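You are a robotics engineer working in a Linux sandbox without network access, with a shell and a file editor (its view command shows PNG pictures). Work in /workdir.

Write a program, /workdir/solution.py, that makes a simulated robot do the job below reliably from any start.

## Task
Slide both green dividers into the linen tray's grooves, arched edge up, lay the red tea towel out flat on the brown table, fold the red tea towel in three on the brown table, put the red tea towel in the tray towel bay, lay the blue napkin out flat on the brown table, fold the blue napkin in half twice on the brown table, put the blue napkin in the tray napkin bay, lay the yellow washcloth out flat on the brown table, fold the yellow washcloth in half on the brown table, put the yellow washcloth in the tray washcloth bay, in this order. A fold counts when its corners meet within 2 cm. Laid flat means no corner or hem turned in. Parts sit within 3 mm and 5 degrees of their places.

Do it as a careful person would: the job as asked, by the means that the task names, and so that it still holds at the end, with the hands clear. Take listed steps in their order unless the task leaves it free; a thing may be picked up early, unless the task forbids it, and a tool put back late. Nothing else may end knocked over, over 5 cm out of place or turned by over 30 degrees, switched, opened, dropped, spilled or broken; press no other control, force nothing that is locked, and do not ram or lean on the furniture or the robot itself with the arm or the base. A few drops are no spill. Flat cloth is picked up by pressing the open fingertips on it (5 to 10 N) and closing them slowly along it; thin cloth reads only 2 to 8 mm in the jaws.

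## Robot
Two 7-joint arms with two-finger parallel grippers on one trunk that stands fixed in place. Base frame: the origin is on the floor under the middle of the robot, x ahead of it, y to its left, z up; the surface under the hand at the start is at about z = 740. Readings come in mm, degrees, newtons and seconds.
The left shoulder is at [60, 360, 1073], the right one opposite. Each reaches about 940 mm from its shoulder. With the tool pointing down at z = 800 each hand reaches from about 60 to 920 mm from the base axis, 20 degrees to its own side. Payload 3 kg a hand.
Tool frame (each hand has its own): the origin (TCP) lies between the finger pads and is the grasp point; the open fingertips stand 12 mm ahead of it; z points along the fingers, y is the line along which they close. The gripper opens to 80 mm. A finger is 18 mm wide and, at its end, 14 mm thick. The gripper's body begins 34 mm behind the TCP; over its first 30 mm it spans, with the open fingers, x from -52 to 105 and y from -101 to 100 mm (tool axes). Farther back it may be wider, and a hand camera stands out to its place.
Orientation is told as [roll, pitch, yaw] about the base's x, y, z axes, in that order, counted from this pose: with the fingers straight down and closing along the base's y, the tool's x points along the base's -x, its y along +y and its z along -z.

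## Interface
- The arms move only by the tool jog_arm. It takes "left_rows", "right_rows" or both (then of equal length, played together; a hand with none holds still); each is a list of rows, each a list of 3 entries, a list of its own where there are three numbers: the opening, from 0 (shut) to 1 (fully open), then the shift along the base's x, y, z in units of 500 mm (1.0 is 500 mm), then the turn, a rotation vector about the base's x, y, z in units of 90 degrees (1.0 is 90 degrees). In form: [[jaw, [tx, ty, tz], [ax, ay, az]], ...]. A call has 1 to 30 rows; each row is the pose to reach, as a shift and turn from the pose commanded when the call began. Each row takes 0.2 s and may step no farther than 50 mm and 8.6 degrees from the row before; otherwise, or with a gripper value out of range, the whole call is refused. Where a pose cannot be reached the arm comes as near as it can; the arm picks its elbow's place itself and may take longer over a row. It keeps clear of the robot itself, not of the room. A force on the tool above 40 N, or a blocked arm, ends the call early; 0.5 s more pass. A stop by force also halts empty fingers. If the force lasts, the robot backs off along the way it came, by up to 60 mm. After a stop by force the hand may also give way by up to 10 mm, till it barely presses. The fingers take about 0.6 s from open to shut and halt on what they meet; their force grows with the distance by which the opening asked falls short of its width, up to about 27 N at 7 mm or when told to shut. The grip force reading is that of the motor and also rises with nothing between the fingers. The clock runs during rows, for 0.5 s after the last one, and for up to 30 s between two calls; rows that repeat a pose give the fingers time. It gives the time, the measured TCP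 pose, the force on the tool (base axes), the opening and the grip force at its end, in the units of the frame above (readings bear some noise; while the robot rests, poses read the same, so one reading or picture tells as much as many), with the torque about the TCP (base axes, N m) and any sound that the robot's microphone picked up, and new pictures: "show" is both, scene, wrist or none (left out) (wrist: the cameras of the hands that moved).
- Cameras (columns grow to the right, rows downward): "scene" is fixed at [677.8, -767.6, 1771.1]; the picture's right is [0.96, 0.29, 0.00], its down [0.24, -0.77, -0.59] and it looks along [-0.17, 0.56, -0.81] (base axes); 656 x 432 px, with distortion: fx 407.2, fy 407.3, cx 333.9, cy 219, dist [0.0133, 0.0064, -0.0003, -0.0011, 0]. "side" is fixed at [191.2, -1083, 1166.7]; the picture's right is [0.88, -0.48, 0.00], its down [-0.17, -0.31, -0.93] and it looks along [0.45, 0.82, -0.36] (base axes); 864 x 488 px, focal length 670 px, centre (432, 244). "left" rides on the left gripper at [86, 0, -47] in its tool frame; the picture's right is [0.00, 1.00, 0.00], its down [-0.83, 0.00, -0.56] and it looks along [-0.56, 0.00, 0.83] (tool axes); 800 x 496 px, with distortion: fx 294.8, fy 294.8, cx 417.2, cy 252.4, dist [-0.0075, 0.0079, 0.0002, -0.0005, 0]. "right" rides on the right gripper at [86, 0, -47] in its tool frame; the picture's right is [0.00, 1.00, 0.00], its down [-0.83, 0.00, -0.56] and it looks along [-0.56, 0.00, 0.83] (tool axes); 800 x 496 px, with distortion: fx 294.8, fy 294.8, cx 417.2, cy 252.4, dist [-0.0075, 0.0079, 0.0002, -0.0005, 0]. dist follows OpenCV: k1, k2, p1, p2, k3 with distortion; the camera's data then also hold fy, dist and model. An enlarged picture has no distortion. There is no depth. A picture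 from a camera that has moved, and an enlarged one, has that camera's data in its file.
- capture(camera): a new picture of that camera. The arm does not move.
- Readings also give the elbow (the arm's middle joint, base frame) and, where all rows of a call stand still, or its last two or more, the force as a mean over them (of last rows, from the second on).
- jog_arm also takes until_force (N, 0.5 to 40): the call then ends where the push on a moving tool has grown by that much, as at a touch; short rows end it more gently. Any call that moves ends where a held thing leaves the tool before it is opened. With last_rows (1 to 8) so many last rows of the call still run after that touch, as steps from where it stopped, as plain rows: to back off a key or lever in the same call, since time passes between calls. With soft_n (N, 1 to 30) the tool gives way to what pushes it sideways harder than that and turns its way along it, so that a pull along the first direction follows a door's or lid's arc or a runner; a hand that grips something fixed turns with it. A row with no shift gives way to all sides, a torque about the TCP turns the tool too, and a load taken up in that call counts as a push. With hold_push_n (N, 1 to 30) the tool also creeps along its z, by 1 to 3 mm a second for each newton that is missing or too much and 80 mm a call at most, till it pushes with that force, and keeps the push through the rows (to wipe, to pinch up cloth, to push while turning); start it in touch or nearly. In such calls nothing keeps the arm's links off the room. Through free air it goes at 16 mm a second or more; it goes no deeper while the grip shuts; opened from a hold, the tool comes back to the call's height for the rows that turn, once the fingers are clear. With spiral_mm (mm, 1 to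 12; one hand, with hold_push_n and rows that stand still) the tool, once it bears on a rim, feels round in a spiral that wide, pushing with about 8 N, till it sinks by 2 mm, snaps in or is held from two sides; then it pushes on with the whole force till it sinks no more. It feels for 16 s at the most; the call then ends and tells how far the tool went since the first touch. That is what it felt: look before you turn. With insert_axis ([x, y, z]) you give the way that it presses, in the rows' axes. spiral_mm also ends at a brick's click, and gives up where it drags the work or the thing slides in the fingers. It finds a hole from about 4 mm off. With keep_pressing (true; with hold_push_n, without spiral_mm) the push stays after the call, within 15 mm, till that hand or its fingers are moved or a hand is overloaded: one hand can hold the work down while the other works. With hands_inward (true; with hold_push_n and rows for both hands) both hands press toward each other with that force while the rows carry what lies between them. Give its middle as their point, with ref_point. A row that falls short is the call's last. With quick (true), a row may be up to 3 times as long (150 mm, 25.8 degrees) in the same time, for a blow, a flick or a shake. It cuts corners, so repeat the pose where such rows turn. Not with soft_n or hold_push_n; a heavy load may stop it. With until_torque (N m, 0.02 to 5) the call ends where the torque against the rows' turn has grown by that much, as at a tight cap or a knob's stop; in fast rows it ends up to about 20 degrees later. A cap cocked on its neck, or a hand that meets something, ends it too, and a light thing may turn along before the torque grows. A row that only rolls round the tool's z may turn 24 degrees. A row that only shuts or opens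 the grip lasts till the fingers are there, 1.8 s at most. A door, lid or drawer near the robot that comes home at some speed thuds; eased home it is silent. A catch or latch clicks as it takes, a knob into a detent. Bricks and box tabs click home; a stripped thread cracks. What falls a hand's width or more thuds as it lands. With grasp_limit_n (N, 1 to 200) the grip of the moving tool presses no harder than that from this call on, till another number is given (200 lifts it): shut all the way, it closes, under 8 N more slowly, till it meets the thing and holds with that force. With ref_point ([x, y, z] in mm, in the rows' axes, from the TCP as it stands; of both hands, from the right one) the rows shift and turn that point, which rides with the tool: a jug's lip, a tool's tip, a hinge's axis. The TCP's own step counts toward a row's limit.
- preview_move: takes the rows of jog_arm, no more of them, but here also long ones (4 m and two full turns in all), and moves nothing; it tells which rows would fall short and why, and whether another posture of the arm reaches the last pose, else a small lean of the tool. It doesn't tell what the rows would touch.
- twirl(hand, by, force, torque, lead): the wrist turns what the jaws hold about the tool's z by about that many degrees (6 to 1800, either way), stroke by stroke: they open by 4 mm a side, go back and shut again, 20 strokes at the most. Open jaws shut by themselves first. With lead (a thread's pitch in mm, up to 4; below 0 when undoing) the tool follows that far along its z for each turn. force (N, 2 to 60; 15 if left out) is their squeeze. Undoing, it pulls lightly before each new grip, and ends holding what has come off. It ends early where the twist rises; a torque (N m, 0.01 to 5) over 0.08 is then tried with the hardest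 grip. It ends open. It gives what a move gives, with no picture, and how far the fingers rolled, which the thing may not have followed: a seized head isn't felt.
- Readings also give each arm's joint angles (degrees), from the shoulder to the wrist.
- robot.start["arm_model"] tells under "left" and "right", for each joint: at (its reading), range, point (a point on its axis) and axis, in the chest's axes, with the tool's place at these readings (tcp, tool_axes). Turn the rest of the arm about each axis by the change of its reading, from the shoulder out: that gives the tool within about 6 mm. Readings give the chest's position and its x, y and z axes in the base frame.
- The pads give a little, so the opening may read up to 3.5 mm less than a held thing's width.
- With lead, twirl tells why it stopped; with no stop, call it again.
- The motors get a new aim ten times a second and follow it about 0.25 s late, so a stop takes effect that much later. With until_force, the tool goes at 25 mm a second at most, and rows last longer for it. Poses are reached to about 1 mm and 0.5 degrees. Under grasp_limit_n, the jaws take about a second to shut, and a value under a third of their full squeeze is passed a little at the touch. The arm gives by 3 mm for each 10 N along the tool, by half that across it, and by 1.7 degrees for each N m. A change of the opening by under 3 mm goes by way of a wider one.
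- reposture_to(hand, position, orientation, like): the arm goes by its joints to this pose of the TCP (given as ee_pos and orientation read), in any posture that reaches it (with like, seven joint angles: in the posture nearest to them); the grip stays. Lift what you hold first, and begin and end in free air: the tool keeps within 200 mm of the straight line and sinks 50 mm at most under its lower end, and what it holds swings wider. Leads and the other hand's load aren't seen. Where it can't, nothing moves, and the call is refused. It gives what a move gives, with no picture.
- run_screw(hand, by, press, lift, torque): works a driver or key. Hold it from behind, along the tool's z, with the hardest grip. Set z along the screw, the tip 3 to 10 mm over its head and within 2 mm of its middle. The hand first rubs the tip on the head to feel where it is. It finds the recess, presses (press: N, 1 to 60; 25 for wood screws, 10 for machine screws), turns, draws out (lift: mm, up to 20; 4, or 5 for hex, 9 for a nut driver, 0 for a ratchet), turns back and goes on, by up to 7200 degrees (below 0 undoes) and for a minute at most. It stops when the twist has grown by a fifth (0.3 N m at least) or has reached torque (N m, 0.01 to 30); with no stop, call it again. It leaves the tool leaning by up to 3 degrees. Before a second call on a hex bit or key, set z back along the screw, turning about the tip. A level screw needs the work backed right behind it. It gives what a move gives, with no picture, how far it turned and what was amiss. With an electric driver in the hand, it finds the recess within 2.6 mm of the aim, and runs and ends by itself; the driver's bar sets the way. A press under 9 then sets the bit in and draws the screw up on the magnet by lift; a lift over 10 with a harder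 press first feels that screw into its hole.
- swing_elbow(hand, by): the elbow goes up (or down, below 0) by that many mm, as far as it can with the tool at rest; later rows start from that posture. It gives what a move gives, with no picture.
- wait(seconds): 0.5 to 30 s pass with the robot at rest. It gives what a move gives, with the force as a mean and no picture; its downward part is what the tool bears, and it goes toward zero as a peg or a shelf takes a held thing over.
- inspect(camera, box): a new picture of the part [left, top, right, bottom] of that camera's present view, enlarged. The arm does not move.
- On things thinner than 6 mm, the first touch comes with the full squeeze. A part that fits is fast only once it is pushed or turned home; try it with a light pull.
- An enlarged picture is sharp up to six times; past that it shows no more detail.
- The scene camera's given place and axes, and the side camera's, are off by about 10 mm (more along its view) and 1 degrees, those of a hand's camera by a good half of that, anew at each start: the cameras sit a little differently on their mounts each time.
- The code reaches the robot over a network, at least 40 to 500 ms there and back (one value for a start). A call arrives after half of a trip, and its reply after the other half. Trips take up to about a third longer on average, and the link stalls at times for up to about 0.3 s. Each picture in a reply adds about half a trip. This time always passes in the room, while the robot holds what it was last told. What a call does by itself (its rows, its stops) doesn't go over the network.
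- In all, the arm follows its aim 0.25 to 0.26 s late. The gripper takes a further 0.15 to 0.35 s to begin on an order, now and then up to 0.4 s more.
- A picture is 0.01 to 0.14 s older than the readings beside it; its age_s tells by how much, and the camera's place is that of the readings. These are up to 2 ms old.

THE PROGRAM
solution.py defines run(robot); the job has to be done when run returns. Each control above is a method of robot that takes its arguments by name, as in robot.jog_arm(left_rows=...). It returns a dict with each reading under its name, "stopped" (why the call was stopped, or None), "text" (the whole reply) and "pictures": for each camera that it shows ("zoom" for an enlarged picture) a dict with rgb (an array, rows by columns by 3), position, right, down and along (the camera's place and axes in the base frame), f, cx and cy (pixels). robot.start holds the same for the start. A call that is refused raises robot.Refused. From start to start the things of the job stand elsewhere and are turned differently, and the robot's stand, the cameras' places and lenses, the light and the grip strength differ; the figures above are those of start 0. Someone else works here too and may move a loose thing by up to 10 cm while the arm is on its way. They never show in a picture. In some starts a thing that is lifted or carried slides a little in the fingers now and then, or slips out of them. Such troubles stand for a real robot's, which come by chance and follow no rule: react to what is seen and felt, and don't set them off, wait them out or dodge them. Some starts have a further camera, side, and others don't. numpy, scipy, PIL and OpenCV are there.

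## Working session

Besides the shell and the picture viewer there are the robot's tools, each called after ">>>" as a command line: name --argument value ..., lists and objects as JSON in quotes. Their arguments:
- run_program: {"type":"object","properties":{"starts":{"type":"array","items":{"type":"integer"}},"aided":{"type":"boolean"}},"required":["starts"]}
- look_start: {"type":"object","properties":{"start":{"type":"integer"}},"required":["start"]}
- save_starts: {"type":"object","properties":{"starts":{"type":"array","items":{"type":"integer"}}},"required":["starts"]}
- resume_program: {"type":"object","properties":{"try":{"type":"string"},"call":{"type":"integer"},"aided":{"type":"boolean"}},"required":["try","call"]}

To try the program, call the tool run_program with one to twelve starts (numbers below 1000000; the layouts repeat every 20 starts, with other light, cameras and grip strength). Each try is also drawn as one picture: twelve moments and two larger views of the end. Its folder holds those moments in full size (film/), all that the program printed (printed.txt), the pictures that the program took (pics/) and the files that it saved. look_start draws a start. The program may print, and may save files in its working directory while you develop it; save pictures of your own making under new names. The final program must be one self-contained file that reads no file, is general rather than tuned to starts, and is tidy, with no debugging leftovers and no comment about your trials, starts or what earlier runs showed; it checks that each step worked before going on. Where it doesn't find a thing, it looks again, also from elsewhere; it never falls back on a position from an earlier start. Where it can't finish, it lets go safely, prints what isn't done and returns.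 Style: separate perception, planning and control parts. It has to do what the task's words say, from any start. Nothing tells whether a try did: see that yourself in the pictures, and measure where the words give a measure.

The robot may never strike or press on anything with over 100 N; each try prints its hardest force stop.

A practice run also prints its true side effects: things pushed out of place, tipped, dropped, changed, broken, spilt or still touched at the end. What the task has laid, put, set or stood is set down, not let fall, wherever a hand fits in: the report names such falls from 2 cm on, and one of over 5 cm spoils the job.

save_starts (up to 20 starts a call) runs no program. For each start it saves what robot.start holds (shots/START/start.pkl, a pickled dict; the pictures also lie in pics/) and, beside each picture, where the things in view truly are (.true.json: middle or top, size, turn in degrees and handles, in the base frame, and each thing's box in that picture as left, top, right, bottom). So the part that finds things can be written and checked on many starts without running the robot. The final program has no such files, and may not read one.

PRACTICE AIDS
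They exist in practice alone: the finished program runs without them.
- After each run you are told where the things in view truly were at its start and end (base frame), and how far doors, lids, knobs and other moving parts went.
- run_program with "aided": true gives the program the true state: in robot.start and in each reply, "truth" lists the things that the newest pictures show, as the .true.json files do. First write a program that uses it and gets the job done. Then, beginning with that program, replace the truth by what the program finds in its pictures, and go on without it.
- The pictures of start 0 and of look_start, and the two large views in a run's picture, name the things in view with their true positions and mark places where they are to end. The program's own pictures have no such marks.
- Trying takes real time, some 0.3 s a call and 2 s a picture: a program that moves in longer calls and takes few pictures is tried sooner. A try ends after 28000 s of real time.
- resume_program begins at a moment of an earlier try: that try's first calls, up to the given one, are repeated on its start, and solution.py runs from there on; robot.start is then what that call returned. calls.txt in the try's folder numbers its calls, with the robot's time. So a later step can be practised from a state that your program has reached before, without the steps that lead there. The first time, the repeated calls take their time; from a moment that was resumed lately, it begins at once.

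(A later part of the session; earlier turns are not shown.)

```bash
cd /workdir; cat src/g_arms.py src/e_plan.py src/h_scene.py
```

```text
# ======================================================================================
# Control: the arms
# ======================================================================================

Step = namedtuple("Step", "at axes opening", defaults=(None, None, None))
FLYING_Z = NOMINAL_TABLE + 140


def between(a, b, share):
    change = Rotation.from_matrix(b.axes @ a.axes.T).as_rotvec()
    return Pose(a.at + share * (b.at - a.at),
                Rotation.from_rotvec(share * change).as_matrix() @ a.axes)


def raised(pose, by):
    return Pose(pose.at + by * UP, pose.axes)


class Arms:
    """Moves the hands through poses in the base frame and takes their pictures."""

    def __init__(self, robot):
        self.robot, self.reading = robot, robot.start
        self.aim = {hand: self.pose(hand) for hand in HANDS}
        self.opening = {hand: FULL_OPENING for hand in HANDS}
        self.mount = {hand: np.zeros(6) for hand in HANDS}

    def pose(self, hand):
        roll, pitch, yaw = self.reading[hand + "_orientation"]
        return Pose(vec(*self.reading[hand + "_ee_pos"]), tool(yaw, pitch, roll))

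    def width(self, hand):
        return self.reading[hand + "_gripper_width"]

    def force(self, hand):
        return vec(*self.reading[hand + "_contact_force"])

    @staticmethod
    def blend(hand, start, goal, share):
        """The pose part of the way, turning through the wrist's range and not past its stop."""
        spin = twist(hand, goal) - twist(hand, start)
        spin += easy_yaw(hand, goal.at) - easy_yaw(hand, start.at)
        pose = between(start, Pose(goal.at, turn(UP, -spin) @ goal.axes), share)
        return within_reach(hand, Pose(pose.at, turn(UP, share * spin) @ pose.axes))

    def rows(self, paths, step):
        """For each hand, a pose and an opening per row; the hands pass their steps together."""
        rows = {hand: [(self.aim[hand], self.opening[hand])] for hand in paths}
        for steps in zip(*paths.values()):
            legs, count = {}, 1
            for hand, (at, axes, opening) in zip(paths, (Step(*s) for s in steps)):
                start, before = rows[hand][-1]
                goal = Pose(start.at if at is None else at, start.axes if axes is None else axes)
                way = [self.blend(hand, start, goal, share) for share in np.linspace(0, 1, 21)]
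                for a, b in zip(way, way[1:]):
                    count = max(count, math.ceil(20 * size(b.at - a.at) / step),
                                math.ceil(20 * angle_of(b.axes @ a.axes.T) / 8.3))
                legs[hand] = (start, goal, before if opening is None else opening)
            for hand, (start, goal, opening) in legs.items():
                for k in range(1, count + 1):
                    pose, last = self.blend(hand, start, goal, k / count), rows[hand][-1][0]
                    parts = math.ceil(size(pose.at - last.at) / 49.5)
                    rows[hand].append((pose if parts < 2 else between(last, pose, 1 / parts), opening))
        return {hand: hand_rows[1:] for hand, hand_rows in rows.items()}

    def orders(self, rows):
        """The rows as the robot takes them: shifts and turns from the present aim."""
        return {hand + "_rows": [
            [opening / FULL_OPENING, ((pose.at - self.aim[hand].at) / 500).tolist(),
             (Rotation.from_matrix(pose.axes @ self.aim[hand].axes.T).as_rotvec(True) / 90).tolist()]
            for pose, opening in hand_rows] for hand, hand_rows in rows.items()}

    def can_move(self, paths):
        """Asks the robot whether it would get through these steps."""
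        rows = {hand: r[::-math.ceil(len(r) / 30)][::-1] for hand, r in self.rows(paths, 48).items()}
        try:
            return "fall short" not in self.robot.preview_move(**self.orders(rows))["text"]
        except self.robot.Refused:
            return True

    def move(self, paths, step=48, hold=0, **options):
        """Runs each hand's list of steps; False if the robot ended the move early."""
        rows = {hand: r + r[-1:] * hold for hand, r in self.rows(paths, step).items()}
        for first in range(0, max(map(len, rows.values())), 30):
            part = {hand: r[first:first + 30] for hand, r in rows.items()}
            orders = self.orders(part)
            for hand in rows:
                self.aim[hand], self.opening[hand] = part[hand][-1]
            self.reading = self.robot.jog_arm(**orders, **options)
            yielding = "hold_push_n" in options or "soft_n" in options
            astray = any(size(self.pose(hand).at - self.aim[hand].at) > 9 for hand in rows)
            failed = bool(self.reading["stopped"]) or astray and not yielding
            if failed:
                break
        for hand in rows:
            # Rows count from the commanded pose, which the robot does not tell: estimate it.
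            self.aim[hand] = between(self.aim[hand], self.pose(hand), 1 if failed or yielding else 0.6)
        return not failed

    def fly(self, hand, pose):
        """Takes a hand through free air by its joints, so that its elbow stays up and off the wall."""
        pose, start = within_reach(hand, pose), self.robot.start
        if size(self.aim[hand].at - pose.at) < 8 and angle_of(self.aim[hand].axes @ pose.axes.T) < 3:
            return True
        if self.aim[hand].at[2] < FLYING_Z - 20:
            self.rise([hand], FLYING_Z - self.aim[hand].at[2])
        posture = upright_posture(start["arm_model"][hand], vec(*start["chest position"]), hand, pose)
        angles = Rotation.from_matrix(pose.axes @ tool().T).as_euler("xyz", degrees=True)
        try:
            self.reading = self.robot.reposture_to(hand=hand, position=pose.at.tolist(),
                                                   orientation=angles.tolist(), like=posture.tolist())
        except self.robot.Refused:
            return False
        self.aim[hand] = self.pose(hand)
        return size(self.aim[hand].at - pose.at) < 10

    def go(self, hand, pose=None, opening=None, **options):
        return self.move({hand: [Step(*(pose or (None, None)), opening)]}, **options)

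    def rise(self, hands, by, **options):
        return self.move({hand: [raised(self.aim[hand], by)] for hand in hands}, **options)

    def settle(self, hand, pose, within=0.8):
        """Repeats an order till the hand stands where it is wanted."""
        for _ in range(4):
            now = self.pose(hand)
            if size(now.at - pose.at) < within and angle_of(now.axes @ pose.axes.T) < 0.4 * within:
                break
            self.go(hand, pose, hold=1)

    def push_down(self, hand, force, rows, **options):
        """Lets the hand sink till it bears on something with this force."""
        return self.go(hand, hold=rows, hold_push_n=force, insert_axis=[0, 0, -1], **options)

    def picture(self, hand, box=None):
        reply = (self.robot.inspect(camera=hand, box=box) if box
                 else self.robot.capture(camera=hand))
        return next(iter(reply["pictures"].values()))

    def view(self, hand, zoom=None):
        """The hand camera's present view; with zoom, the half width of a box about its middle."""
        box = None
        if zoom:
            camera = self.robot.start["pictures"][hand]
            x, y, half = camera["cx"], camera["cy"], zoom * camera["f"]
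            bottom = min(y + 0.62 * half, y + 0.37 * camera["f"])
            box = [int(x - half), max(int(bottom - 1.24 * half), 0), int(x + half), int(bottom)]
        return View(self.picture(hand, box), self.mount[hand])

    def view_from(self, hand, pose, zoom=None):
        self.fly(hand, pose)
        self.go(hand, pose, FULL_OPENING, hold=1)
        return self.view(hand, zoom)


# ======================================================================================
# Planning: reach, viewpoints and divider grasps
# ======================================================================================

def stretch(hand, pose):
    """The distance from shoulder to wrist with the tool at this pose."""
    span = pose.at - WRIST_BACK * pose.axes[:, 2] - SHOULDER[hand]
    along = span @ pose.axes[:, 2]
    return math.hypot(along, math.sqrt(max(span @ span - along ** 2, 0)) - WRIST_ASIDE)


def reach_margin(hand, pose):
    return ARM_LENGTH - stretch(hand, pose)


def within_reach(hand, pose):
    """The pose, moved in or out at its height if the arm cannot stretch or fold that far."""
    outward = unit(lifted(pose.at - WRIST_BACK * pose.axes[:, 2] - SHOULDER[hand], 0))
    for _ in range(8):
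        now = stretch(hand, pose)
        if ARM_FOLDED - 6 <= now <= ARM_LENGTH - 4:
            break
        pose = Pose(pose.at + outward * (np.clip(now, ARM_FOLDED - 6, ARM_LENGTH - 4) - now), pose.axes)
    return pose


def easy_yaw(hand, at):
    """The yaw at which the last joint stands in the middle of its range."""
    return heading(at[:2] - SHOULDER[hand][:2]) + (-45 if hand == "left" else 45)


def twist(hand, pose):
    """How far the tool is turned from its easy yaw; the wrist allows about 160 either way."""
    forward = -pose.axes[:2, 0] - left_of(pose.axes[:2, 1])
    return (heading(forward) - easy_yaw(hand, pose.at) + 180) % 360 - 180


def feasible(hand, pose):
    return ARM_FOLDED < stretch(hand, pose) < ARM_LENGTH - 6 and abs(twist(hand, pose)) < 157


def upright_posture(model, chest, hand, pose):
    """The joint angles that give this tool pose with the elbow straight up."""
    def miss(free):
        at, axes = vec(*model["tcp"]), np.transpose(model["tool_axes"])
        changes = np.insert(free, 2, 0) - model["at"]
        for point, axis, change in reversed(list(zip(model["point"], model["axis"], changes))):
            rotation = turn(axis, change)
            at, axes = point + rotation @ (at - point), rotation @ axes
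        return np.r_[chest + at - pose.at, 200 * Rotation.from_matrix(axes @ pose.axes.T).as_rotvec()]

    bearing = heading(pose.at - SHOULDER[hand]) * model["axis"][0][2]
    guess = vec(bearing, 0, 110, 0, 70, -45 + twist(hand, pose) * model["axis"][6][2])
    return np.insert(least_squares(miss, guess).x, 2, 0)


def flipped(pose):
    """The same grasp with the two fingers changing places."""
    return Pose(pose.at, pose.axes * (-1, -1, 1))


def viewpoint(target, height, yaw, pitch):
    """The tool pose whose camera looks at a target from this height above it."""
    axes = tool(yaw, pitch)
    along = axes @ CAMERA_ALONG
    return Pose(target + along * height / along[2] - axes @ CAMERA_AT, axes)


def overhead(hand, target, height, yaw, pitch=32):
    """A viewpoint within reach, with the picture's rows level with yaw or its opposite."""
    for lower in np.arange(1, 0.5, -0.05):
        for slant, angle in itertools.product((0, 8, 16), (yaw, yaw + 180)):
            pose = viewpoint(target, height * lower, angle, pitch - slant)
            if feasible(hand, pose):
                return pose
    return viewpoint(target, height, yaw, pitch)


def compose(a, b):
    return Pose(a.at + a.axes @ b.at, a.axes @ b.axes)


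def inverse(pose):
    return Pose(-pose.axes.T @ pose.at, pose.axes.T)


def is_standing(divider):
    return divider.axes[2, 2] > 0.94 and abs(divider.axes[2, 0]) < 0.2


def is_seated(divider, tray, side, floor_z):
    """True if the divider stands in that groove, both ends down, arch up."""
    feet = divider.at + np.array([(0, end * DIVIDER_LENGTH / 2, -DIVIDER_HEIGHT / 2)
                                  for end in (-1, 1)]) @ divider.axes.T
    off = feet[:, :2] - tray.groove(side)
    return (is_standing(divider) and abs(off @ tray.along).max() < 5
            and abs(feet[:, 2] - floor_z).max() < 6)


def top_grasp(divider, shifts=(0, 15, 30, 45)):
    """The right hand's grasp on a standing divider's top, as near its middle as reach allows."""
    along = divider.axes[:, 1] * np.sign(divider.axes[:2, 1] @ (vec(0, 1) + 0.01))
    across = unit(np.cross(along, UP))
    arch = np.cross(across, along)
    for shift in shifts:
        tilt, lean = min(shift / 4, 10), 3 * (shift > 40)
        axes = (turn(across, tilt) @ turn(along, -lean)
                @ np.column_stack([-along, -across, -arch]))
        grasp = Pose(divider.at - shift * along + (10 + tilt / 2) * arch, axes)
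        if reach_margin("right", grasp) > 5:
            break
    return grasp


def crosswise_grasp(divider, table_z):
    """A grasp from above across the middle of a divider that lies or leans anyhow."""
    along = divider.axes[:, 1]
    across = unit(np.cross(along, UP))
    half_height = abs(divider.axes[2, ::2]) @ (DIVIDER_THICK / 2, DIVIDER_HEIGHT / 2)
    tips = max(divider.at[2] - min(half_height, 8) + 1, table_z + 1.5)
    return Pose(lifted(divider.at, tips + FINGERTIP),
                np.column_stack([along, across, np.cross(along, across)]))


def end_grasp(divider, table_z):
    """The left hand's grasp across a flat divider from which a quarter turn stands it up."""
    arch = unit(lifted(divider.axes[:, 2], 0))
    outward = np.cross(UP, arch)
    tips = max(divider.at[2] - DIVIDER_THICK / 2, table_z) + 1
    return Pose(lifted(divider.at + 92 * outward, tips + FINGERTIP),
                np.column_stack([outward, arch, -UP]))


def held_pose(hand_pose, divider, width):
    """The divider in the tool's frame once pads that far apart have squared and centred it."""
    held = compose(inverse(hand_pose), divider)
    gripped = held.axes[:, 0 if width < 25 else 2]
    gripped = gripped * np.sign(gripped[1])
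    square = turn(np.cross(gripped, (0, 1, 0)), math.degrees(math.acos(min(gripped[1], 1))))
    return Pose(square @ held.at * (1, 0, 1), square @ held.axes)


def divider_over_groove(tray, side, sense, shift, foot_z, tilt):
    """A divider above a groove, shifted along it and tilted so that its right end is lower."""
    along = lifted(tray.across * np.sign(tray.across[1]), 0)
    across = np.cross(along, UP)
    axes = turn(across, tilt) @ np.column_stack([sense * across, sense * along, UP])
    foot = lifted(tray.groove(side), foot_z) + shift * along
    return Pose(foot + axes[:, 2] * DIVIDER_HEIGHT / 2, axes)


def divider_on_table(divider, spot, table_z):
    """Where to set down a held divider: on its foot, or flat with its arch away from the robot."""
    rise = divider.axes[2, 2]
    if abs(rise) < 0.7:
        face = UP * np.sign(divider.axes[2, 0])
        axes = np.column_stack([face, np.cross((1, 0, 0), face), (1, 0, 0)])
    else:
        along = vec(0, np.sign(divider.axes[1, 1]), 0)
        arch = UP if rise > 0 else turn((0, 1, 0), -30) @ -UP
        axes = np.column_stack([np.cross(along, arch), along, arch])
    return Pose(lifted(spot, table_z - (divider_corners() @ axes.T)[:, 2].min()), axes)


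def rest_border(dividers):
    """The largest y that the rest under these standing dividers can reach."""
    return max(d.at[1] + abs(d.axes[1, :2]) @ (REST_WIDTH / 2 - 24, REST_LENGTH / 2)
               for d in dividers)


# ======================================================================================
# Control: looking round
# ======================================================================================

HOME = {"left": Pose(vec(380, 430, 1080), tool()), "right": Pose(vec(380, -430, 1080), tool())}
SURVEY_AT = {"left": vec(540, 250, NOMINAL_TABLE), "right": vec(600, -400, NOMINAL_TABLE)}
SURVEY_VIEWS = ((330, -45, 30), (330, -35, 0), (330, 35, 0), (330, 45, 30), (450, 0, 25))


class Scene:
    """What has been measured of the table and the tray."""

    def __init__(self, arms):
        self.arms = arms
        self.table_z = self.near_x = self.wall_y = self.tray = self.rest_y = None
        self.first_views = {}

    def survey(self):
        """Calibrates both hand cameras on their halves of the table, and measures the table."""
        pictures = {hand: [] for hand in HANDS}
        for shift in (0, -60):
            for height, yaw, pitch in SURVEY_VIEWS:
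                self.arms.move({hand: [viewpoint(SURVEY_AT[hand] + (shift, 0, 0), height, sign * yaw, pitch)]
                                for hand, sign in zip(HANDS, (-1, 1))}, hold=2, show="wrist")
                for hand in HANDS:
                    pictures[hand].append(self.arms.reading["pictures"].get(hand)
                                          or self.arms.picture(hand))
            results = {hand: calibrate(pictures[hand], SURVEY_AT[hand]) for hand in HANDS}
            if all(mount is not None for mount, _ in results.values()):
                break
        else:
            raise Unfinished("the hand cameras found too little to calibrate on")
        for hand in HANDS:
            self.arms.mount[hand] = results[hand][0]
            self.first_views[hand] = View(pictures[hand][-1], results[hand][0])
        view = self.first_views["left"]
        self.table_z = table_height(results["left"][1])
        self.near_x = table_edge(view, self.table_z, 0, (180, 420), (-100, 500))
        self.wall_y = table_edge(view, self.table_z, 1, (500, 780), (self.near_x + 20, self.near_x + 400))
        self.find_tray(self.first_views["right"])

    def find_tray(self, view=None):
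        """Searches the right half of the table for the tray, from several places if need be."""
        rim_z = self.table_z + TRAY_RIM
        for shift in ((0, 0), (0, -120), (-100, 0), (0, 140)):
            if view is None:
                pose = overhead("right", SURVEY_AT["right"] + (*shift, 0), 450, 0, 25)
                view = self.arms.view_from("right", pose)
            tray = fit_tray(view, rim_z, search_tray(view, rim_z))
            if tray and self.tray:
                self.tray = Tray(tray.middle, tray.angle + 180 * (tray.along @ self.tray.along < 0))
            elif tray:
                self.tray = orient_tray(view, self.table_z + TRAY_FLOOR, tray)
            if tray:
                return
            view = None
        raise Unfinished("the tray was not found")

    def view_tray(self, spot_of, height, zoom):
        """A view from above a spot of the tray, on which the tray's pose is measured anew."""
        rim_z = self.table_z + TRAY_RIM
        for _ in range(3):
            facing = 180 + (self.tray.angle + 90) % 180 - 90
            pose = overhead("right", lifted(spot_of(self.tray), rim_z), height, facing)
            view = self.arms.view_from("right", pose, zoom)
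            tray = fit_tray(view, rim_z, self.tray)
            if tray:
                self.tray = tray
                return view
            self.find_tray()
        raise Unfinished("the tray could not be measured")
```

```bash
cd /workdir; cat dev/x5.py dev/x4.py dev/dbg2.py dev/debug.py dev/dc.py dev/build.sh dev/ed.py dev/dry.py dev/ev.py dev/pick.py dev/folds.py dev/sheet.py src/z_job.py; cat src/b_camera.py | head -150
```

```text
VARS=[(14,45,30),(25,45,30),(14,38,22),(14,0,30),(25,0,22),(0,45,30)]
def wide(arms,hands,tag):
    for h in hands:
        p=SPY[0].r.inspect(camera=h,box=[217,168,617,416])['pictures']['zoom']
        cv2.imwrite(f'f{SPY[0].n:03d}_{tag}_{h[0]}.jpg',cv2.resize(p['rgb'][:,:,::-1],(480,298),interpolation=cv2.INTER_AREA))
def EXP(robot,key):
    arms,scene=quick_scene(robot); L=Linen(arms,scene); H=L.hands
    order=[[TOWEL,NAPKIN,WASHCLOTH],[NAPKIN,TOWEL,WASHCLOTH]][key%2]
    if key>=10: order=order[2:]+order[:2]
    L.waiting=order[:]; n={}; k=[key//2]
    def variant(v):
        global BITE
        ClothHands.TILT,ClothHands.STROKE,BITE=map(float,v); LAST['v']=v
    def mark(what,hands):
        who=sys._getframe(1).f_code.co_name
        if who=='lay_in': far_snap(arms.pose('right').at-(0,0,120 if what!='down' else 0),what)
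        elif what=='laid' and (who=='turn_over' or LAST.get('cov',0)>0.8): wide(arms,list(hands)[-1:],who[:4])
        if what=='laid': LAST['tag']='%d,%d,%d'%LAST['v']; log('NOTE',who[0],LAST['tag'],[arms.width(h) for h in hands],[arms.force(h) for h in hands])
    H.mark=mark
    lb=ClothHands.left_behind
    def left_behind(s,cloth,hand,pinch):
        r=lb(s,cloth,hand,pinch); log('NOTE behind',r,arms.width(hand))
        v=arms.view(hand); pickle.dump((v.__dict__,tuple(pinch),cloth.colour),open(f'lb{SPY[0].n:03d}.pkl','wb')); cv2.imwrite(f'l{SPY[0].n:03d}{cloth.colour[0]}.jpg',v.rgb[:,:,::-1])
        return r and s.misses<2
    ClothHands.left_behind=left_behind
    lk=ClothHands.look
    def look(s,c):
        n[c]=n.get(c,0)+1
        if n[c]>13: raise Unfinished('enough')
        if arms.reading['t']>900: raise Unfinished('time')
        o=lk(s,c); LAST['cov']=coverage(o,c); k[0]+=1; variant(VARS[k[0]%6]); return o
    ClothHands.look=look
    global is_flat
    fl=is_flat
    def is_flat(o,c):
        if fl(o,c): return True
        cs=side_toward(o,(1,0)); sides=[size(cs[k].at-cs[k-1].at) for k in range(4)]
        LAST['near']=LAST.get('near',0)+(coverage(o,c)>0.88)
        return LAST['near']>3 and abs(np.array(sides)-(c.width,c.length)*2).max()<32 and min(t.trueness for t in cs)>0.1
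    for cloth in order:
        try:
            LAST['near']=0
            o=L.flatten(cloth); truth(cloth,'flat'); n[cloth]=0; log('NOTE FLAT')
            for fold in cloth.folds:
                for _ in range(3):
                    ok=L.fold(cloth,o,fold); H.places[cloth]=o.centre; o=H.look(cloth); truth(cloth,'fold')
                    log('NOTE',LAST['text'])
                    if ok: break
            variant(VARS[0])
            for _ in range(3):
                if L.stow(cloth,o): break
                o=H.look(cloth); variant(VARS[0])
            bay=scene.tray.bay(CLOTHS.index(cloth))
            v=arms.view_from('right',overhead('right',lifted(bay,750),330,180),0.72); truth(cloth,'bay')
            pickle.dump((v.__dict__,scene.tray.middle,scene.tray.angle),open(f'bay_{cloth.colour}.pkl','wb'))
            cv2.imwrite(f'b{SPY[0].n:03d}{cloth.colour[0]}.jpg',Plan(v,bay,190,755).rgb[:,:,::-1])
        except Unfinished as e:
            log('Unfinished:',e)
            if cloth is order[-1] or arms.reading['t']>780: break
            n[cloth]=0; o=H.look(cloth)
            g=plan_single(heap_pinch(o,vec(1,0)),740)
            if g: H.shift(cloth,g,vec(400,-170))
        L.waiting.remove(cloth)
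        if arms.reading['t']>800: break
def rect(x0,x1,y0,y1,a=0):
    p=Plan.__new__(Plan); p.origin=vec(100,-300); p.cell=1.; st=np.arange(860.); p.xy=p.origin+np.stack(np.meshgrid(st,st,indexing='ij'),-1); p.seen=np.ones((860,860),bool); p.rgb=np.zeros((860,860,3),np.uint8)
    d=p.xy-((x0+x1)/2,(y0+y1)/2)
    return Outline(p,(abs(d@toward(a))<(x1-x0)/2)&(abs(d@toward(a+90))<(y1-y0)/2))
def EXP(robot,key):
    arms=Arms(robot); sc=Scene(arms); ry=[-55,-25,16][key%3]; sc.table_z,sc.near_x,sc.wall_y,sc.rest_y,sc.tray=810,300,628,ry,Tray((625,-480),0)
    L=Linen.__new__(Linen); L.arms,L.scene,L.z=arms,sc,810; H=L.hands=ClothHands(arms,sc); y=ry+33
    H.holding=lambda *h:True; arms.view=lambda *a:None; H.left_behind=lambda *a:False; arms.width=lambda h:3
    ClothHands.TILT=[14,25,25][key%3]
    mv=arms.move
    def move(paths,**k):
        if 'hold_push_n' in k: return True
        r=mv(paths,**k)
        if not r: log('NOTE FAILED',sys._getframe(1).f_code.co_name,[(arms.pose(h).at-Step(*p[-1]).at) for h,p in paths.items() if Step(*p[-1]).at is not None])
        return r
    arms.move=move
    wrap(Arms,'can_move',lambda r,*a: log('NOTE can_move',r)); wrap(Arms,'fly',lambda r,s,h,p: r or log('NOTE nofly',h,p.at))
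    A=[lambda:L.open_out(TOWEL,rect(400,520,250,400),None,[]),lambda:L.open_out(TOWEL,rect(342,604,y,y+420),None,[]),lambda:L.open_out(TOWEL,rect(342,604,y,y+420,20),None,[]),
       lambda:L.open_out(TOWEL,rect(342,604,y,y+420,-20),None,[]),lambda:L.open_out(NAPKIN,rect(380,672,y,y+292,40),None,[]),lambda:L.open_out(TOWEL,rect(355,775,y,y+262),None,[]),
       lambda:L.open_out(NAPKIN,rect(400,520,-150,-20),None,[])]
    B=[lambda:L.fold(TOWEL,rect(355,775,y,y+262),TOWEL.folds[0]),lambda:L.fold(TOWEL,rect(355,635,y,y+262),TOWEL.folds[1]),lambda:L.stow(TOWEL,rect(495,635,y,y+262)),
       lambda:L.fold(NAPKIN,rect(380,672,y,y+292),NAPKIN.folds[0]),lambda:L.fold(NAPKIN,rect(380,526,y,y+292),NAPKIN.folds[1]),lambda:L.stow(NAPKIN,rect(380,526,y,y+146)),
       lambda:L.stow(WASHCLOTH,rect(380,510,y,y+260))]
    for i,f in enumerate(A if key<3 else B):
        H.view_of(vec(500,130)); t=arms.reading['t']; r=f(); log('NOTE',i,r and getattr(r,'kind',r),round(arms.reading['t']-t))
# ---- cloth dev hooks
def snap(arms,hands,tag):
    for h in hands:
        p=SPY[0].r.inspect(camera=h,box=[267,230,567,416])['pictures']['zoom']
        cv2.imwrite(f'f{SPY[0].n:03d}_{tag}_{h[0]}.jpg',cv2.resize(p['rgb'][:,:,::-1],(400,248),interpolation=cv2.INTER_AREA))
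def far_snap(at,tag,half=230):
    "zoom of the fixed cameras round a place; refreshes the truth"
    for cam in ('scene','side'):
        c=SPY[0].start['pictures'].get(cam)
        if not c: continue
        d=at-vec(*c['position']); z=d@c['along']; u=c['cx']+c['f']*(d@c['right'])/z; v=c['cy']+c['f']*(d@c['down'])/z; r=c['f']*half/z
        H,W=c['rgb'].shape[:2]; u=np.clip(u,r*1.2,W-r*1.2); v=np.clip(v,r,H-r)
        p=SPY[0].inspect(camera=cam,box=[int(u-r*1.2),int(v-r),int(u+r*1.2),int(v+r)])['pictures']['zoom']
        cv2.imwrite(f's{SPY[0].n:03d}_{tag}_{cam}.jpg',cv2.resize(p['rgb'][:,:,::-1],(480,400),interpolation=cv2.INTER_AREA))
LAST={}
def _looked(o,s,cloth):
    c=side_toward(o,(1,0)); sides=[round(size(c[k].at-c[k-1].at)) for k in range(4)]
    log('   LOOK',cloth.colour,'area %.3f'%(o.area/cloth.length/cloth.width),'sides',sides,'true',[round(t.trueness,2) for t in c],'hems [] at',o.centre)
    LAST.update(o=o,name=f'o{SPY[0].n:03d}{cloth.colour[0]}.jpg',text=' '.join(map(str,sides))+' '+LAST.pop('tag',''))
    draw(o,LAST['name'],text=LAST['text'])
    if SAVE: pickle.dump((cv2.imencode('.png',o.plan.rgb)[1],o.plan.origin,np.packbits(o.plan.seen),cloth.colour,s.scene.near_x,s.scene.wall_y),open(f'p{SPY[0].n:03d}.pkl','wb'))
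SAVE=True
wrap(ClothHands,'look',_looked)
_hold=ClothHands.holding
def _holding(s,cloth,hands):
    LAST['w']=[s.arms.width(h) for h in hands]; return _hold(s,cloth,hands)
ClothHands.holding=_holding
def _pinched(r,s,cloth,grips,*a,**k):
    who=sys._getframe(2).f_code.co_name; P=[g.pinch for g in grips.values()]
    log('   PINCH',who,r,LAST.pop('w',None))
    if 'o' in LAST: draw(LAST['o'],LAST['name'],marks=[p.at for p in P],lines=[(p.at,p.at-30*p.inward) for p in P],text=LAST['text']+' '+who[:6]+('' if r else ' X'))
wrap(ClothHands,'pinch',_pinched)
def quick_scene(robot):
    arms=Arms(robot); scene=Scene(arms); scene.survey()
    arms.go("left", HOME["left"]); DividerFitter(arms, scene).fit_both()
    log('scene',scene.table_z,scene.near_x,scene.wall_y,scene.rest_y)
    return arms,scene
def truth(cloth,tag=''):
    t=SPY[0].T.get(cloth.name); log('   TRUTH',tag,cloth.colour,{k:v for k,v in (t or {}).items() if k not in('name','box')})
# ---- dev harness
import pickle, sys, traceback, os
np.set_printoptions(precision=1,suppress=True,linewidth=200)
_LOG=[]
def log(*a):
    if not _LOG: _LOG.append(open('log.txt','w'))
    print(*a,file=_LOG[0],flush=True)
class Spy:
    def __init__(s,r): s.r=r; s.start=r.start; s.Refused=r.Refused; s.n=0; s.T={}
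    def __getattr__(s,name):
        def f(**kw):
            try: r=getattr(s.r,name)(**kw); s.n+=1
            except s.Refused as e: log('   REFUSED',name,str(e)[:200]); raise
            for t in r.get('truth') or []: s.T[t['name']]=t
            who=[]; fr=sys._getframe(1)
            while fr and len(who)<2:
                c=fr.f_code.co_name
                if c not in ('move','go','rise','view','picture','view_from','f','<listcomp>','<dictcomp>') and not c.startswith('_'): who.append(c)
                fr=fr.f_back
            if 'left_ee_pos' in r:
                hs=[h for h in HANDS if h+'_rows' in kw] or HANDS
                log(f"[{s.n}] {'<'.join(who)} t={r['t']:.1f}",*[k[:4] for k in kw if 'rows' not in k],('STOP '+r['stopped'][8:100]) if r['stopped'] else '',*[f"{h[0]}:{r[h+'_ee_pos']}{r[h+'_orientation']} F{np.array(r[h+'_contact_force'])} w{r[h+'_gripper_width']} J{[round(a) for a in r[h+'_joint angles']]} E{[round(a) for a in r[h+'_elbow']]}".replace(', ',',') for h in hs],*[(k+str(r[k]))[:150] for k in r if 'reach' in k or 'sound' in k or 'short' in k])
            else: log(f"[{s.n}] {name} {'<'.join(who)}")
            return r
        return f
def which(robot):
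    return min(KEYS,key=lambda k:size(vec(*KEYS[k])-robot.start['right_ee_pos'][:2]))
def wrap(owner,name,after):
    g=owner[name] if isinstance(owner,dict) else getattr(owner,name)
    def _w(*a,**k):
        r=g(*a,**k); after(r,*a,**k); return r
    if isinstance(owner,dict): owner[name]=_w
    else: setattr(owner,name,_w)
SPY=[]
def dump(name,x): pickle.dump(x,open(f'{name}{SPY[0].n:03d}.pkl','wb'))
def _fd(r,views,z):
    for p in r: log('    DIV',p.at,'yaw %.1f'%((heading(p.axes[:,1]))%180-90),'arch',p.axes[:,2]*57.3)
wrap(globals(),'find_dividers',_fd)
wrap(globals(),'fit_tray',lambda r,*a: log('    TRAY',r and (r.middle,round(r.angle,2))))
_run=run
def run(robot):
    s=Spy(robot); SPY.append(s)
    try: EXP(s,which(robot)) if 'EXP' in globals() else _run(s)
    except Exception: log(traceback.format_exc()); print(traceback.format_exc()[-300:])
def draw(o,name=None,marks=(),lines=(),text=''):
    im=o.plan.rgb[:,:,::-1].copy(); im[~o.plan.seen]//=3
    P=lambda xy: tuple(int(v) for v in np.round(o.plan.pixel(xy)))
    cv2.polylines(im,[np.round(o.plan.pixel(o.points)).astype(np.int32)],True,(0,255,0),1)
    for c in o.tips:
        cv2.circle(im,P(c.at),3,(255,255,0),1)
        if c.trueness>0.05 or c.angle<80: cv2.putText(im,f"{c.angle:.0f}/{c.trueness:.1f}",tuple(np.array(P(c.at-c.inward*20))-[30,-5]),0,0.55,(255,255,255),1,cv2.LINE_AA)
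    for p in marks: cv2.circle(im,P(p),7,(255,0,255),2)
    for a,b in lines: cv2.line(im,P(a),P(b),(255,0,255),3)
    q=np.array(P(o.centre))+300; im=np.pad(im,((300,300),(300,300),(0,0)))[q[1]-250:q[1]+250,q[0]-280:q[0]+280].copy()
    cv2.putText(im,text,(5,490),0,0.8,(0,0,0),4,cv2.LINE_AA); cv2.putText(im,text,(5,490),0,0.8,(255,255,255),2,cv2.LINE_AA)
    if name: cv2.imwrite(name,im)
    return im
def tile(ims,cols,w):
    ims=[cv2.resize(i,(w,w*ims[0].shape[0]//ims[0].shape[1]),interpolation=cv2.INTER_AREA) for i in ims]
    ims+=[ims[0]*0]*(-len(ims)%cols)
    return np.vstack([np.hstack(ims[k:k+cols]) for k in range(0,len(ims),cols)])
#!/bin/bash
# build.sh [experiment file]: dev build with logging
cd /workdir; cat src/*.py dev/keys.py dev/debug.py dev/dc.py dev/dbg2.py $@ > solution.py; python3 -m py_compile solution.py && python3 -m pyflakes solution.py 2>/dev/null | head -20
def sub(f,a,b):
    f='/workdir/'+f; s=open(f).read(); assert s.count(a)==1,(f,s.count(a),a); open(f,'w').write(s.replace(a,b))
def between(f,a,b,new):
    f='/workdir/'+f; s=open(f).read(); assert s.count(a)==1,(f,s.count(a),a); i=s.index(a); j=s.index(b,i) if b else len(s); open(f,'w').write(s[:i]+new+s[j:])
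# dry run of the cloth moves against a perfect fake robot, on a saved outline
import sys,pickle,glob,numpy as np
src=open('/workdir/solution.py').read(); exec(src)
os.chdir('/tmp')
class Fake:
    Refused=Exception
    def __init__(s):
        s.start=pickle.load(open('/workdir/shots/0/start.pkl','rb')); s.r=dict(s.start); s.P={h:Pose(vec(*s.start[h+'_ee_pos']),tool()) for h in HANDS}; s.worst=[]
    def inspect(s,**kw): return {'pictures':{'zoom':s.start['pictures']['left']}}
    def capture(s,**kw): return s.inspect()
    def preview_move(s,**kw): return {'text':'ok'}
    def reposture_to(s,hand,position,orientation,like):
        r,p,y=orientation; s.P[hand]=Pose(vec(*position),tool(y,p,r)); s.r[hand+'_ee_pos']=position; s.r[hand+'_orientation']=orientation; s.r['t']+=2.5; s.r['stopped']=None
        return dict(s.r)
    def jog_arm(s,**kw):
        n=0
        for h in HANDS:
            rows=kw.get(h+'_rows')
            if not rows: continue
            b=s.P[h]; prev=b; n=len(rows); assert n<=30
            for j,t,a in rows:
                p=Pose(b.at+500*vec(*t),Rotation.from_rotvec(vec(*a)*90,degrees=True).as_matrix()@b.axes)
                assert 0<=j<=1 and size(p.at-prev.at)<=50 and angle_of(p.axes@prev.axes.T)<=8.6,(j,size(p.at-prev.at),angle_of(p.axes@prev.axes.T)); prev=p
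                if reach_margin(h,p)<3 or abs(twist(h,p))>158: s.worst.append((sys._getframe(3).f_code.co_name,h,p.at.round(),round(reach_margin(h,p)),round(twist(h,p))))
            s.P[h]=p; s.r[h+'_ee_pos']=p.at.tolist(); s.r[h+'_orientation']=Rotation.from_matrix(p.axes@np.diag([-1.,1,-1])).as_euler('xyz',degrees=True).tolist(); s.r[h+'_gripper_width']=max(80*j,3)
        s.r['t']+=0.2*n+0.8; s.r['stopped']=None
        return dict(s.r)

def rect(x0,x1,y0,y1):
    p=Plan.__new__(Plan); p.origin=vec(100,-300); p.cell=1.; st=np.arange(860.); p.xy=p.origin+np.stack(np.meshgrid(st,st,indexing='ij'),-1); p.seen=np.ones((860,860),bool); p.rgb=np.zeros((860,860,3),np.uint8)
    return Outline(p,(p.xy[...,0]>x0)&(p.xy[...,0]<x1)&(p.xy[...,1]>y0)&(p.xy[...,1]<y1))
C={c.colour:c for c in CLOTHS}
def loadp(f):
    png,origin,seen,colour,nx,wy=pickle.load(open(f,'rb'))
    p=Plan.__new__(Plan); p.origin=origin; p.cell=1.; st=np.arange(860.); p.xy=p.origin+np.stack(np.meshgrid(st,st,indexing='ij'),-1)
    p.seen=np.unpackbits(seen)[:860*860].reshape(860,860)>0; p.rgb=cv2.imdecode(png,1)
    x,y=np.moveaxis(p.xy,-1,0); area=(x>nx+3)&(x<nx+690)&(y<wy-4)&(y>-310)
    return p,area,C[colour]
def loado(f):
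    p,area,c=loadp(f); m=cloth_mask(p,c.colour,area); return (None if m is None else Outline(p,m)),c
def fake(ry=-30):
    fk=Fake(); sp=Spy(fk); SPY[:]=[sp]; arms=Arms(sp); sc=Scene(arms); sc.table_z,sc.near_x,sc.wall_y,sc.rest_y,sc.tray=740,300,628,ry,Tray((625,-480),0)
    sc.first_views['left']=View(fk.start['pictures']['left']); return fk,Linen(arms,sc)
import sys,re
r=sys.argv[1]
for s in sys.argv[2:]:
    out=[];t=0; txt=open(f'/workdir/runs/{r}_start{s}/log.txt').read()
    for l in txt[txt.find('\nscene'):].split('\n'):
        l=l.strip()
        if l.startswith('LOOK'):
            m=re.match(r'LOOK (\w)\w+ area (\S+)',l); out.append(f'{m[1]}{float(m[2])*100:.0f}')
        elif l.startswith('PINCH'):
            w=l.split(); out.append({'turn_over':'F','spread':'S','trail':'T','shift':'sh','peel':'P'}.get(w[1],w[1])+('X'+''.join(w[3:]) if w[2]=='False' else ''))
        elif 'out of reach' in l: out.append('REACH'+l.split()[0])
        elif 'REFUSED' in l: out.append('ref')
        elif 'STOP' in l and 'changed by' not in l: out.append('!'+l.split()[0]+('force' if 'limit' in l else '' if 'left the' in l else 'block' if 'blocked' in l else '?'))
        elif l.startswith('NOTE') and not re.match(r'NOTE [st] ',l): out.append('{'+l[5:]+'}')
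        elif 'Unfinished:' in l or 'Error' in l: out.append('<'+l[-40:].replace('Unfinished: ','')+'>')
        m=re.search(r' t=([\d.]+)',l)
        if m: t=m[1]
    print(s+':',' '.join(out),'t='+t)
# pick.py run colour mincov maxcov [starts]: look pictures in order
import sys,re,glob
r,col,lo,hi=sys.argv[1],sys.argv[2],float(sys.argv[3]),float(sys.argv[4])
for s in sys.argv[5:] or range(12):
    n=0
    for l in open(f'/workdir/runs/{r}_start{s}/log.txt'):
        m=re.match(r'\[(\d+)\]',l)
        if m: n=int(m[1])
        m=re.match(r'   LOOK (\w)\w+ area (\S+)',l)
        if m and m[1] in col and lo<=float(m[2])<=hi: print(f'/workdir/runs/{r}_start{s}/o{n:03d}{m[1]}.jpg')
import sys,re,glob
r=sys.argv[1]; col=sys.argv[2]
for s in sys.argv[3:] or range(12):
    n=0; want=False; d=f'/workdir/runs/{r}_start{s}'
    for l in open(d+'/log.txt'):
        m=re.match(r'\[(\d+)\]',l)
        if m: n=int(m[1])
        if l.startswith('NOTE t '): want=glob.glob(f'{d}/f{n:03d}_turn*')
        m=re.match(r'   LOOK (\w)',l)
        if m and want:
            if m[1] in col: print(want[0],f'{d}/o{n:03d}{m[1]}.jpg')
            want=False
import sys,glob,cv2,numpy as np,os
# sheet.py out cols width patterns...
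out,cols,w=sys.argv[1],int(sys.argv[2]),int(sys.argv[3]); fs=[f for p in sys.argv[4:] for f in sorted(glob.glob(p))]
ims=[]
for f in fs:
    im=cv2.imread(f); im=cv2.resize(im,(w,int(im.shape[0]*w/im.shape[1])),interpolation=cv2.INTER_AREA)
    lab=os.path.basename(os.path.dirname(f)).split('start')[-1]+' '+os.path.basename(f)[:-4]
    cv2.putText(im,lab,(3,14),0,0.45,(0,0,0),3); cv2.putText(im,lab,(3,14),0,0.45,(255,255,255),1); ims.append(im)
H=max(i.shape[0] for i in ims); ims=[np.pad(i,((0,H-i.shape[0]),(0,0),(0,0))) for i in ims]
while len(ims)%cols: ims.append(ims[0]*0)
cv2.imwrite(out,np.vstack([np.hstack(ims[i:i+cols]) for i in range(0,len(ims),cols)])); print(len(fs))

def run(robot):
    arms = Arms(robot)
    scene = Scene(arms)
    scene.survey()
    arms.go("left", HOME["left"])
    DividerFitter(arms, scene).fit_both()

# ======================================================================================
# Perception: cameras
# ======================================================================================

class View:
    """A hand camera's picture with its geometry, corrected by the camera's mount error."""

    def __init__(self, picture, mount=np.zeros(6)):
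        self.rgb = picture["rgb"]
        u, _, vt = np.linalg.svd(
            np.column_stack([picture["right"], picture["down"], picture["along"]]))
        self.at = np.array(picture["position"], float) + u @ vt @ mount[:3]
        self.axes = u @ vt @ Rotation.from_rotvec(mount[3:]).as_matrix()
        self.matrix = np.array([[picture["f"], 0, picture["cx"]],
                                [0, picture.get("fy", picture["f"]), picture["cy"]],
                                [0, 0, 1]], float)
        self.dist = np.array(picture.get("dist", np.zeros(5)), float)

    def slopes(self, points):
        """Where points lie on the image plane at unit distance."""
        local = (np.asarray(points, float) - self.at) @ self.axes
        return local[..., :2] / np.maximum(local[..., 2:], 1e-3)

    def slopes_of_pixels(self, pixels):
        pixels = np.asarray(pixels, float).reshape(-1, 1, 2)
        return cv2.undistortPoints(pixels, self.matrix, self.dist).reshape(-1, 2)

    def pixels(self, slopes):
        x, y = np.moveaxis(np.clip(slopes, -2.5, 2.5), -1, 0)
        k1, k2, p1, p2, k3 = self.dist
        r2 = x * x + y * y
        gain = 1 + r2 * (k1 + r2 * (k2 + r2 * k3))
        bent = np.stack([x * gain + 2 * p1 * x * y + p2 * (r2 + 2 * x * x),
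                         y * gain + 2 * p2 * x * y + p1 * (r2 + 2 * y * y)], -1)
        return bent * np.diag(self.matrix)[:2] + self.matrix[:2, 2]

    def sees(self, slopes):
        """True where the picture shows the room: within its frame and off the open fingers."""
        pixels = self.pixels(slopes)
        framed = ((pixels > 2) & (pixels < vec(*self.rgb.shape[1::-1]) - 3)).all(-1)
        fingers = (slopes[..., 1] > 0.25) & (abs(slopes[..., 0]) > 0.3) | (slopes[..., 1] > 0.7)
        return framed & ~fingers

    def rays(self, slopes):
        return lifted(slopes, 1) @ self.axes.T

    def on_level(self, slopes, z):
        """Where the rays through image points meet the level z."""
        rays = self.rays(slopes)
        return self.at[:2] + rays[..., :2] * (z - self.at[2]) / np.minimum(rays[..., 2:], -0.05)

    def colours(self, points):
        """The colours at a 2-D array of points, and where they are valid."""
        slopes = self.slopes(points)
        pixels = self.pixels(slopes).astype(np.float32)
        rgb = cv2.remap(self.rgb, pixels[..., 0], pixels[..., 1], cv2.INTER_CUBIC)
        return rgb, self.sees(slopes)


class Plan:
    """A view redrawn as a map of one level; rows run along x and columns along y."""

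    def __init__(self, view, centre, half, z, cell=1.0):
        self.origin, self.cell = np.asarray(centre, float)[:2] - half, cell
        steps = cell * np.arange(int(2 * half / cell))
        self.xy = self.origin + np.stack(np.meshgrid(steps, steps, indexing="ij"), -1)
        self.rgb, self.seen = view.colours(lifted(self.xy, z))

    def place(self, pixels):
        return self.origin + self.cell * np.asarray(pixels, float)[..., ::-1]

    def pixel(self, xy):
        return ((np.asarray(xy, float) - self.origin) / self.cell)[..., ::-1]


def morph(mask, operation, radius):
    disk = cv2.getStructuringElement(cv2.MORPH_ELLIPSE, (2 * radius + 1,) * 2)
    return cv2.morphologyEx(mask.astype(np.uint8), operation, disk) > 0


def contours(mask):
    found = cv2.findContours(mask.astype(np.uint8), cv2.RETR_EXTERNAL, cv2.CHAIN_APPROX_NONE)[0]
    return [contour[:, 0] for contour in found]


def match_features(views, centre):
    """Rows of (view, other view, image point, other image point) that show the same spot."""
    sift = cv2.SIFT_create(1500, contrastThreshold=0.008)
    features = []
    for view in views:
        plan = Plan(view, centre, 420, NOMINAL_TABLE + 5)
        spots, marks = sift.detectAndCompute(cv2.cvtColor(plan.rgb, cv2.COLOR_RGB2GRAY),
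                                             morph(plan.seen, cv2.MORPH_ERODE, 8).astype(np.uint8))
        xy = plan.place(np.reshape([spot.pt for spot in spots], (-1, 2)))
        features.append((xy, marks, view.slopes(lifted(xy, NOMINAL_TABLE + 5))))
    rows = []
    for (i, a), (j, b) in itertools.combinations(enumerate(features), 2):
        if min(len(a[0]), len(b[0])) < 2:
            continue
        near = np.linalg.norm(a[0][:, None] - b[0][None], axis=2) < 45
        for pair in cv2.BFMatcher().knnMatch(a[1], b[1], k=2, mask=near.astype(np.uint8)):
            if len(pair) == 2 and pair[0].distance < min(260, 0.7 * pair[1].distance):
                rows.append((i, j, *a[2][pair[0].queryIdx], *b[2][pair[0].trainIdx]))
    return np.reshape(rows, (-1, 6))


def calibrate(pictures, centre):
    """The mount error under which one camera's rays meet best, and the heights they meet at."""
    views = [View(picture) for picture in pictures]
    matches = match_features(views, centre)
    if len(matches) < 40:
        return None, None
    i, j = matches[:, :2].astype(int).T
    axes, places = np.array([v.axes for v in views]), np.array([v.at for v in views])

    def meet(mount):
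        at = places + axes @ mount[:3]
        turned = axes @ Rotation.from_rotvec(mount[3:]).as_matrix()
        a = np.einsum("nij,nj->ni", turned[i], lifted(matches[:, 2:4], 1))
        b = np.einsum("nij,nj->ni", turned[j], lifted(matches[:, 4:6], 1))
        normal, base = np.cross(a, b), at[j] - at[i]
        sine = np.linalg.norm(normal, axis=1)
        depth = (np.cross(base, b) * normal).sum(1) / sine ** 2
        return (base * normal).sum(1) / sine, at[i, 2] + a[:, 2] * depth, sine

    usual = vec(5, 5, 10, 0.01, 0.01, 0.01)
    mount = np.zeros(6)
    for scale in (4, 1.5, 0.5):
        mount = least_squares(lambda m: np.r_[meet(m)[0], 0.5 * m / usual], mount,
                              loss="cauchy", f_scale=scale, x_scale=usual).x
    gaps, heights, sine = meet(mount)
    return mount, heights[(abs(gaps) < 1) & (sine > 0.2)]


def table_height(heights):
    """The level near the nominal one at which most matched spots lie."""
    levels = NOMINAL_TABLE + np.arange(-25, 25, 0.5)
    level = levels[np.argmax((abs(heights[:, None] - levels) < 2).sum(0))]
    return float(np.median(heights[abs(heights - level) < 3]))
```

```bash
cd /workdir; for s in 0 1 2 3 4 5 6 7 8 9 10 11; do grep -h -B400 "PINCH shift" runs/013_start$s/log.txt | awk '/LOOK/{c=$2} /PINCH shift/{printf "%s%s ", substr(c,1,1), $4}'; done; echo; python3 dev/ev.py 013 0 1 2 4 5 7 | cut -c1-900; sed -n '/PINCH peel/,+12p' runs/013_start0/log.txt | head -40 | cut -c1-220
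```

```text
b[6.0] y[6.8] r[2.9] y[6.4] b[3.0] y[6.3] r[1.1] r[0.1] r[0.9] r[2.2] y[8.0] b[1.9] b[2.7] y[8.4] r[1.9] r[7.8] y[9.2] b[3.2] y[8.1] r[2.1] r[0.7] r[2.2] y[8.6] b[2.2] y[8.7] r[2.6] y[8.0] b[1.7] r[4.9] b[6.2] b[6.9] r[2.2] 
0: b39 ![75] sh r20 TX[0.7] r19 T y41 sh r33 S r51 S r57 T r49 SX[1.9,0.1] r49 S r51 S r93 ref S r93 S r92 S r91 {FLAT} F r62 {253 252 263 265 14,38,22} F r31 {254 132 267 135 14,0,30} ![275] P {behind False 2.9} b23 T b46 ref S b57 S <time> t=920.2
1: r20 sh b38 TX[0.3] b38 T y41 sh b55 S b74 S b99 ![142] S b101 SX[0.0,1.8] b99 S b96 {FLAT} F b48 {304 136 295 125 25,0,22} P {behind False 3.1} b26 {151 147 151 151 0,45,30} P {behind True 10.0} b29 P {behind False 2.0} r20 T r39 S ![264] r62 SX[0.0,9.4] r62 S r95 S r92 S r92 S ![333] r93 {FLAT} F r62 {252 263 266 265 14,0,30} F <time> t=907.0
2: b38 sh r19 T y40 sh r42 ref S r76 S r95 S r94 S r95 S r95 {FLAT} r95 {252 408 248 404} F r64 {250 278 264 270 0,45,30} F r33 {262 137 259 134 14,45,30} ![225] ![226] P {behind True 1.8} r33 P {behind True 3.0} r33 ![257] P {behind False 2.0} b16 T b18 TX[0.0] b19 T b28 T b55 S b76 S <time> t=920.3
4: b38 sh r19 TX[0.0] r19 T y41 sh r39 S r56 SX[0.0,1.7] r56 S r88 SX[7.3,0.0] r87 S r87 S r90 S r88 S r90 S r84 S r90 S <enough> r90 sh t=802.4
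5: r19 sh ![71] b38 T y41 sh b41 S b67 S b98 S b99 {FLAT} F b51 {304 142 280 145 14,0,30} P {behind True 1.5} b49 {298 141 269 145} P {behind False 1.7} b32 {152 143 197 152 0,45,30} P {behind True 2.3} b33 P {behind True 2.7} b32 P {behind False 2.5} r32 T r40 SX[2.2,0.2] r38 T r46 ref S r76 S r94 S r91 S r95 S r96 S <time> t=927.8
7: r20 shX[0.7] r21 sh b37 T y40 sh b51 S b70 S b98 S b100 S b96 S b96 S b96 S b98 {FLAT} F b50 {300 129 297 130 14,0,30} ![223] P ![225] b50 {295 131 294 127} P {behind False 1.5} b31 {146 133 181 177 0,45,30} P {behind False 1.8} r22 T r38 T r32 S r70 S r94 S r95 S <time> t=934.7
   PINCH peel True [6.0]
[277] carry<peel t=765.8  r:[565.4,78.3,819.0][-0.5,0.3,-4.0] F[0.  0.1 0.4] w2.9 J[41,40,0,98,0,42,45] E[262,-183,1260]
[278] capture left_behind<left_behind
NOTE behind False 2.9
[279] capture left_behind<peel
[280] carry<lay_in t=769.1  r:[574.5,200.9,1089.8][1.8,-1.2,-3.6] F[0.7 0.4 0. ] w2.9 J[47,43,1,53,-1,82,51] E[247,-158,1246]
[281] inspect far_snap<mark
[282] inspect far_snap<mark
[283] carry<lay_in t=775.2  r:[433.5,-480.1,1087.7][-0.3,-0.1,-0.3] F[ 0.9  0.5 -0.4] w2.9 J[15,-33,-30,144,-17,66,-3] E[-35,-429,1378]
[284] carry<lay_in t=778.4  r:[432.2,-344.8,1016.7][0.0,0.2,0.2] F[ 0.3  0.7 -0.2] w2.9 J[23,-29,-21,154,-12,54,12] E[-8,-425,1389]
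[285] inspect far_snap<mark
[286] inspect far_snap<mark
[287] carry<lay_in t=783.7  r:[435.5,-580.2,774.6][7.0,0.1,0.0] F[0.7 0.  0.5] w3.3 J[5,25,-31,142,47,26,-68] E[261,-387,1329]
```

```bash
cd /workdir; python3 dev/sheet.py v/a.png 6 260 'runs/013_start*/b[0-9]*.jpg' 'runs/010_start*/b[0-9]*y.jpg'; python3 dev/ev.py 013 10 11 8 9 | cut -c1-900
```

```text
17
10: r20 sh b39 sh y41 TX[1.6] y43 T y56 S ![117] y58 ref S y89 ![146] S y102 ![161] SX[0.0,2.3] y100 {FLAT} ![173] F ![175] y103 {256 268 257 269} F y55 {253 141 265 135 14,0,30} P {behind False 3.4} r21 T r34 ref S ![243] r48 S r96 S r35 ref ref TX[0.1] r35 ref ref S r54 T r50 S r57 ![344] S <time> t=902.0
11: b38 sh r19 sh y41 TX[1.2] y43 T y54 S y61 ![125] S y105 {FLAT} ![140] FX[6.9,2.1] y98 {260 251 254 253} F y59 {258 153 266 144 25,45,30} ![164] P {behind True 3.1} y60 ![180] P {behind True 3.8} y60 P {behind True 3.2} y58 b21 T b36 T b39 S b52 S b66 T b44 S b58 T b33 T b27 SX[6.2,0.6] b26 T b27 T b60 S <enough> t=923.9
8: b37 sh r19 T y40 sh r43 S r59 S r95 S r92 S r94 S r94 S r91 {FLAT} ![192] F r57 {245 259 252 235 14,38,22} F r30 {265 135 251 122 14,0,30} ![217] P {behind False 3.2} b19 T b45 T b37 S b63 S b96 S b98 S b99 S b99 S b99 S <time> t=925.6
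9: r20 sh b38 T y41 sh b48 S b22 T b37 T b38 S b62 ref ![160]force S b78 S b99 S ![192] b92 S b97 S b97 S b100 S b100 S <enough> b98 sh r19 T r42 SX[0.1,1.3] r42 TX[0.0] r42 SX[0.1,2.2] r41 T <time> t=925.5
```

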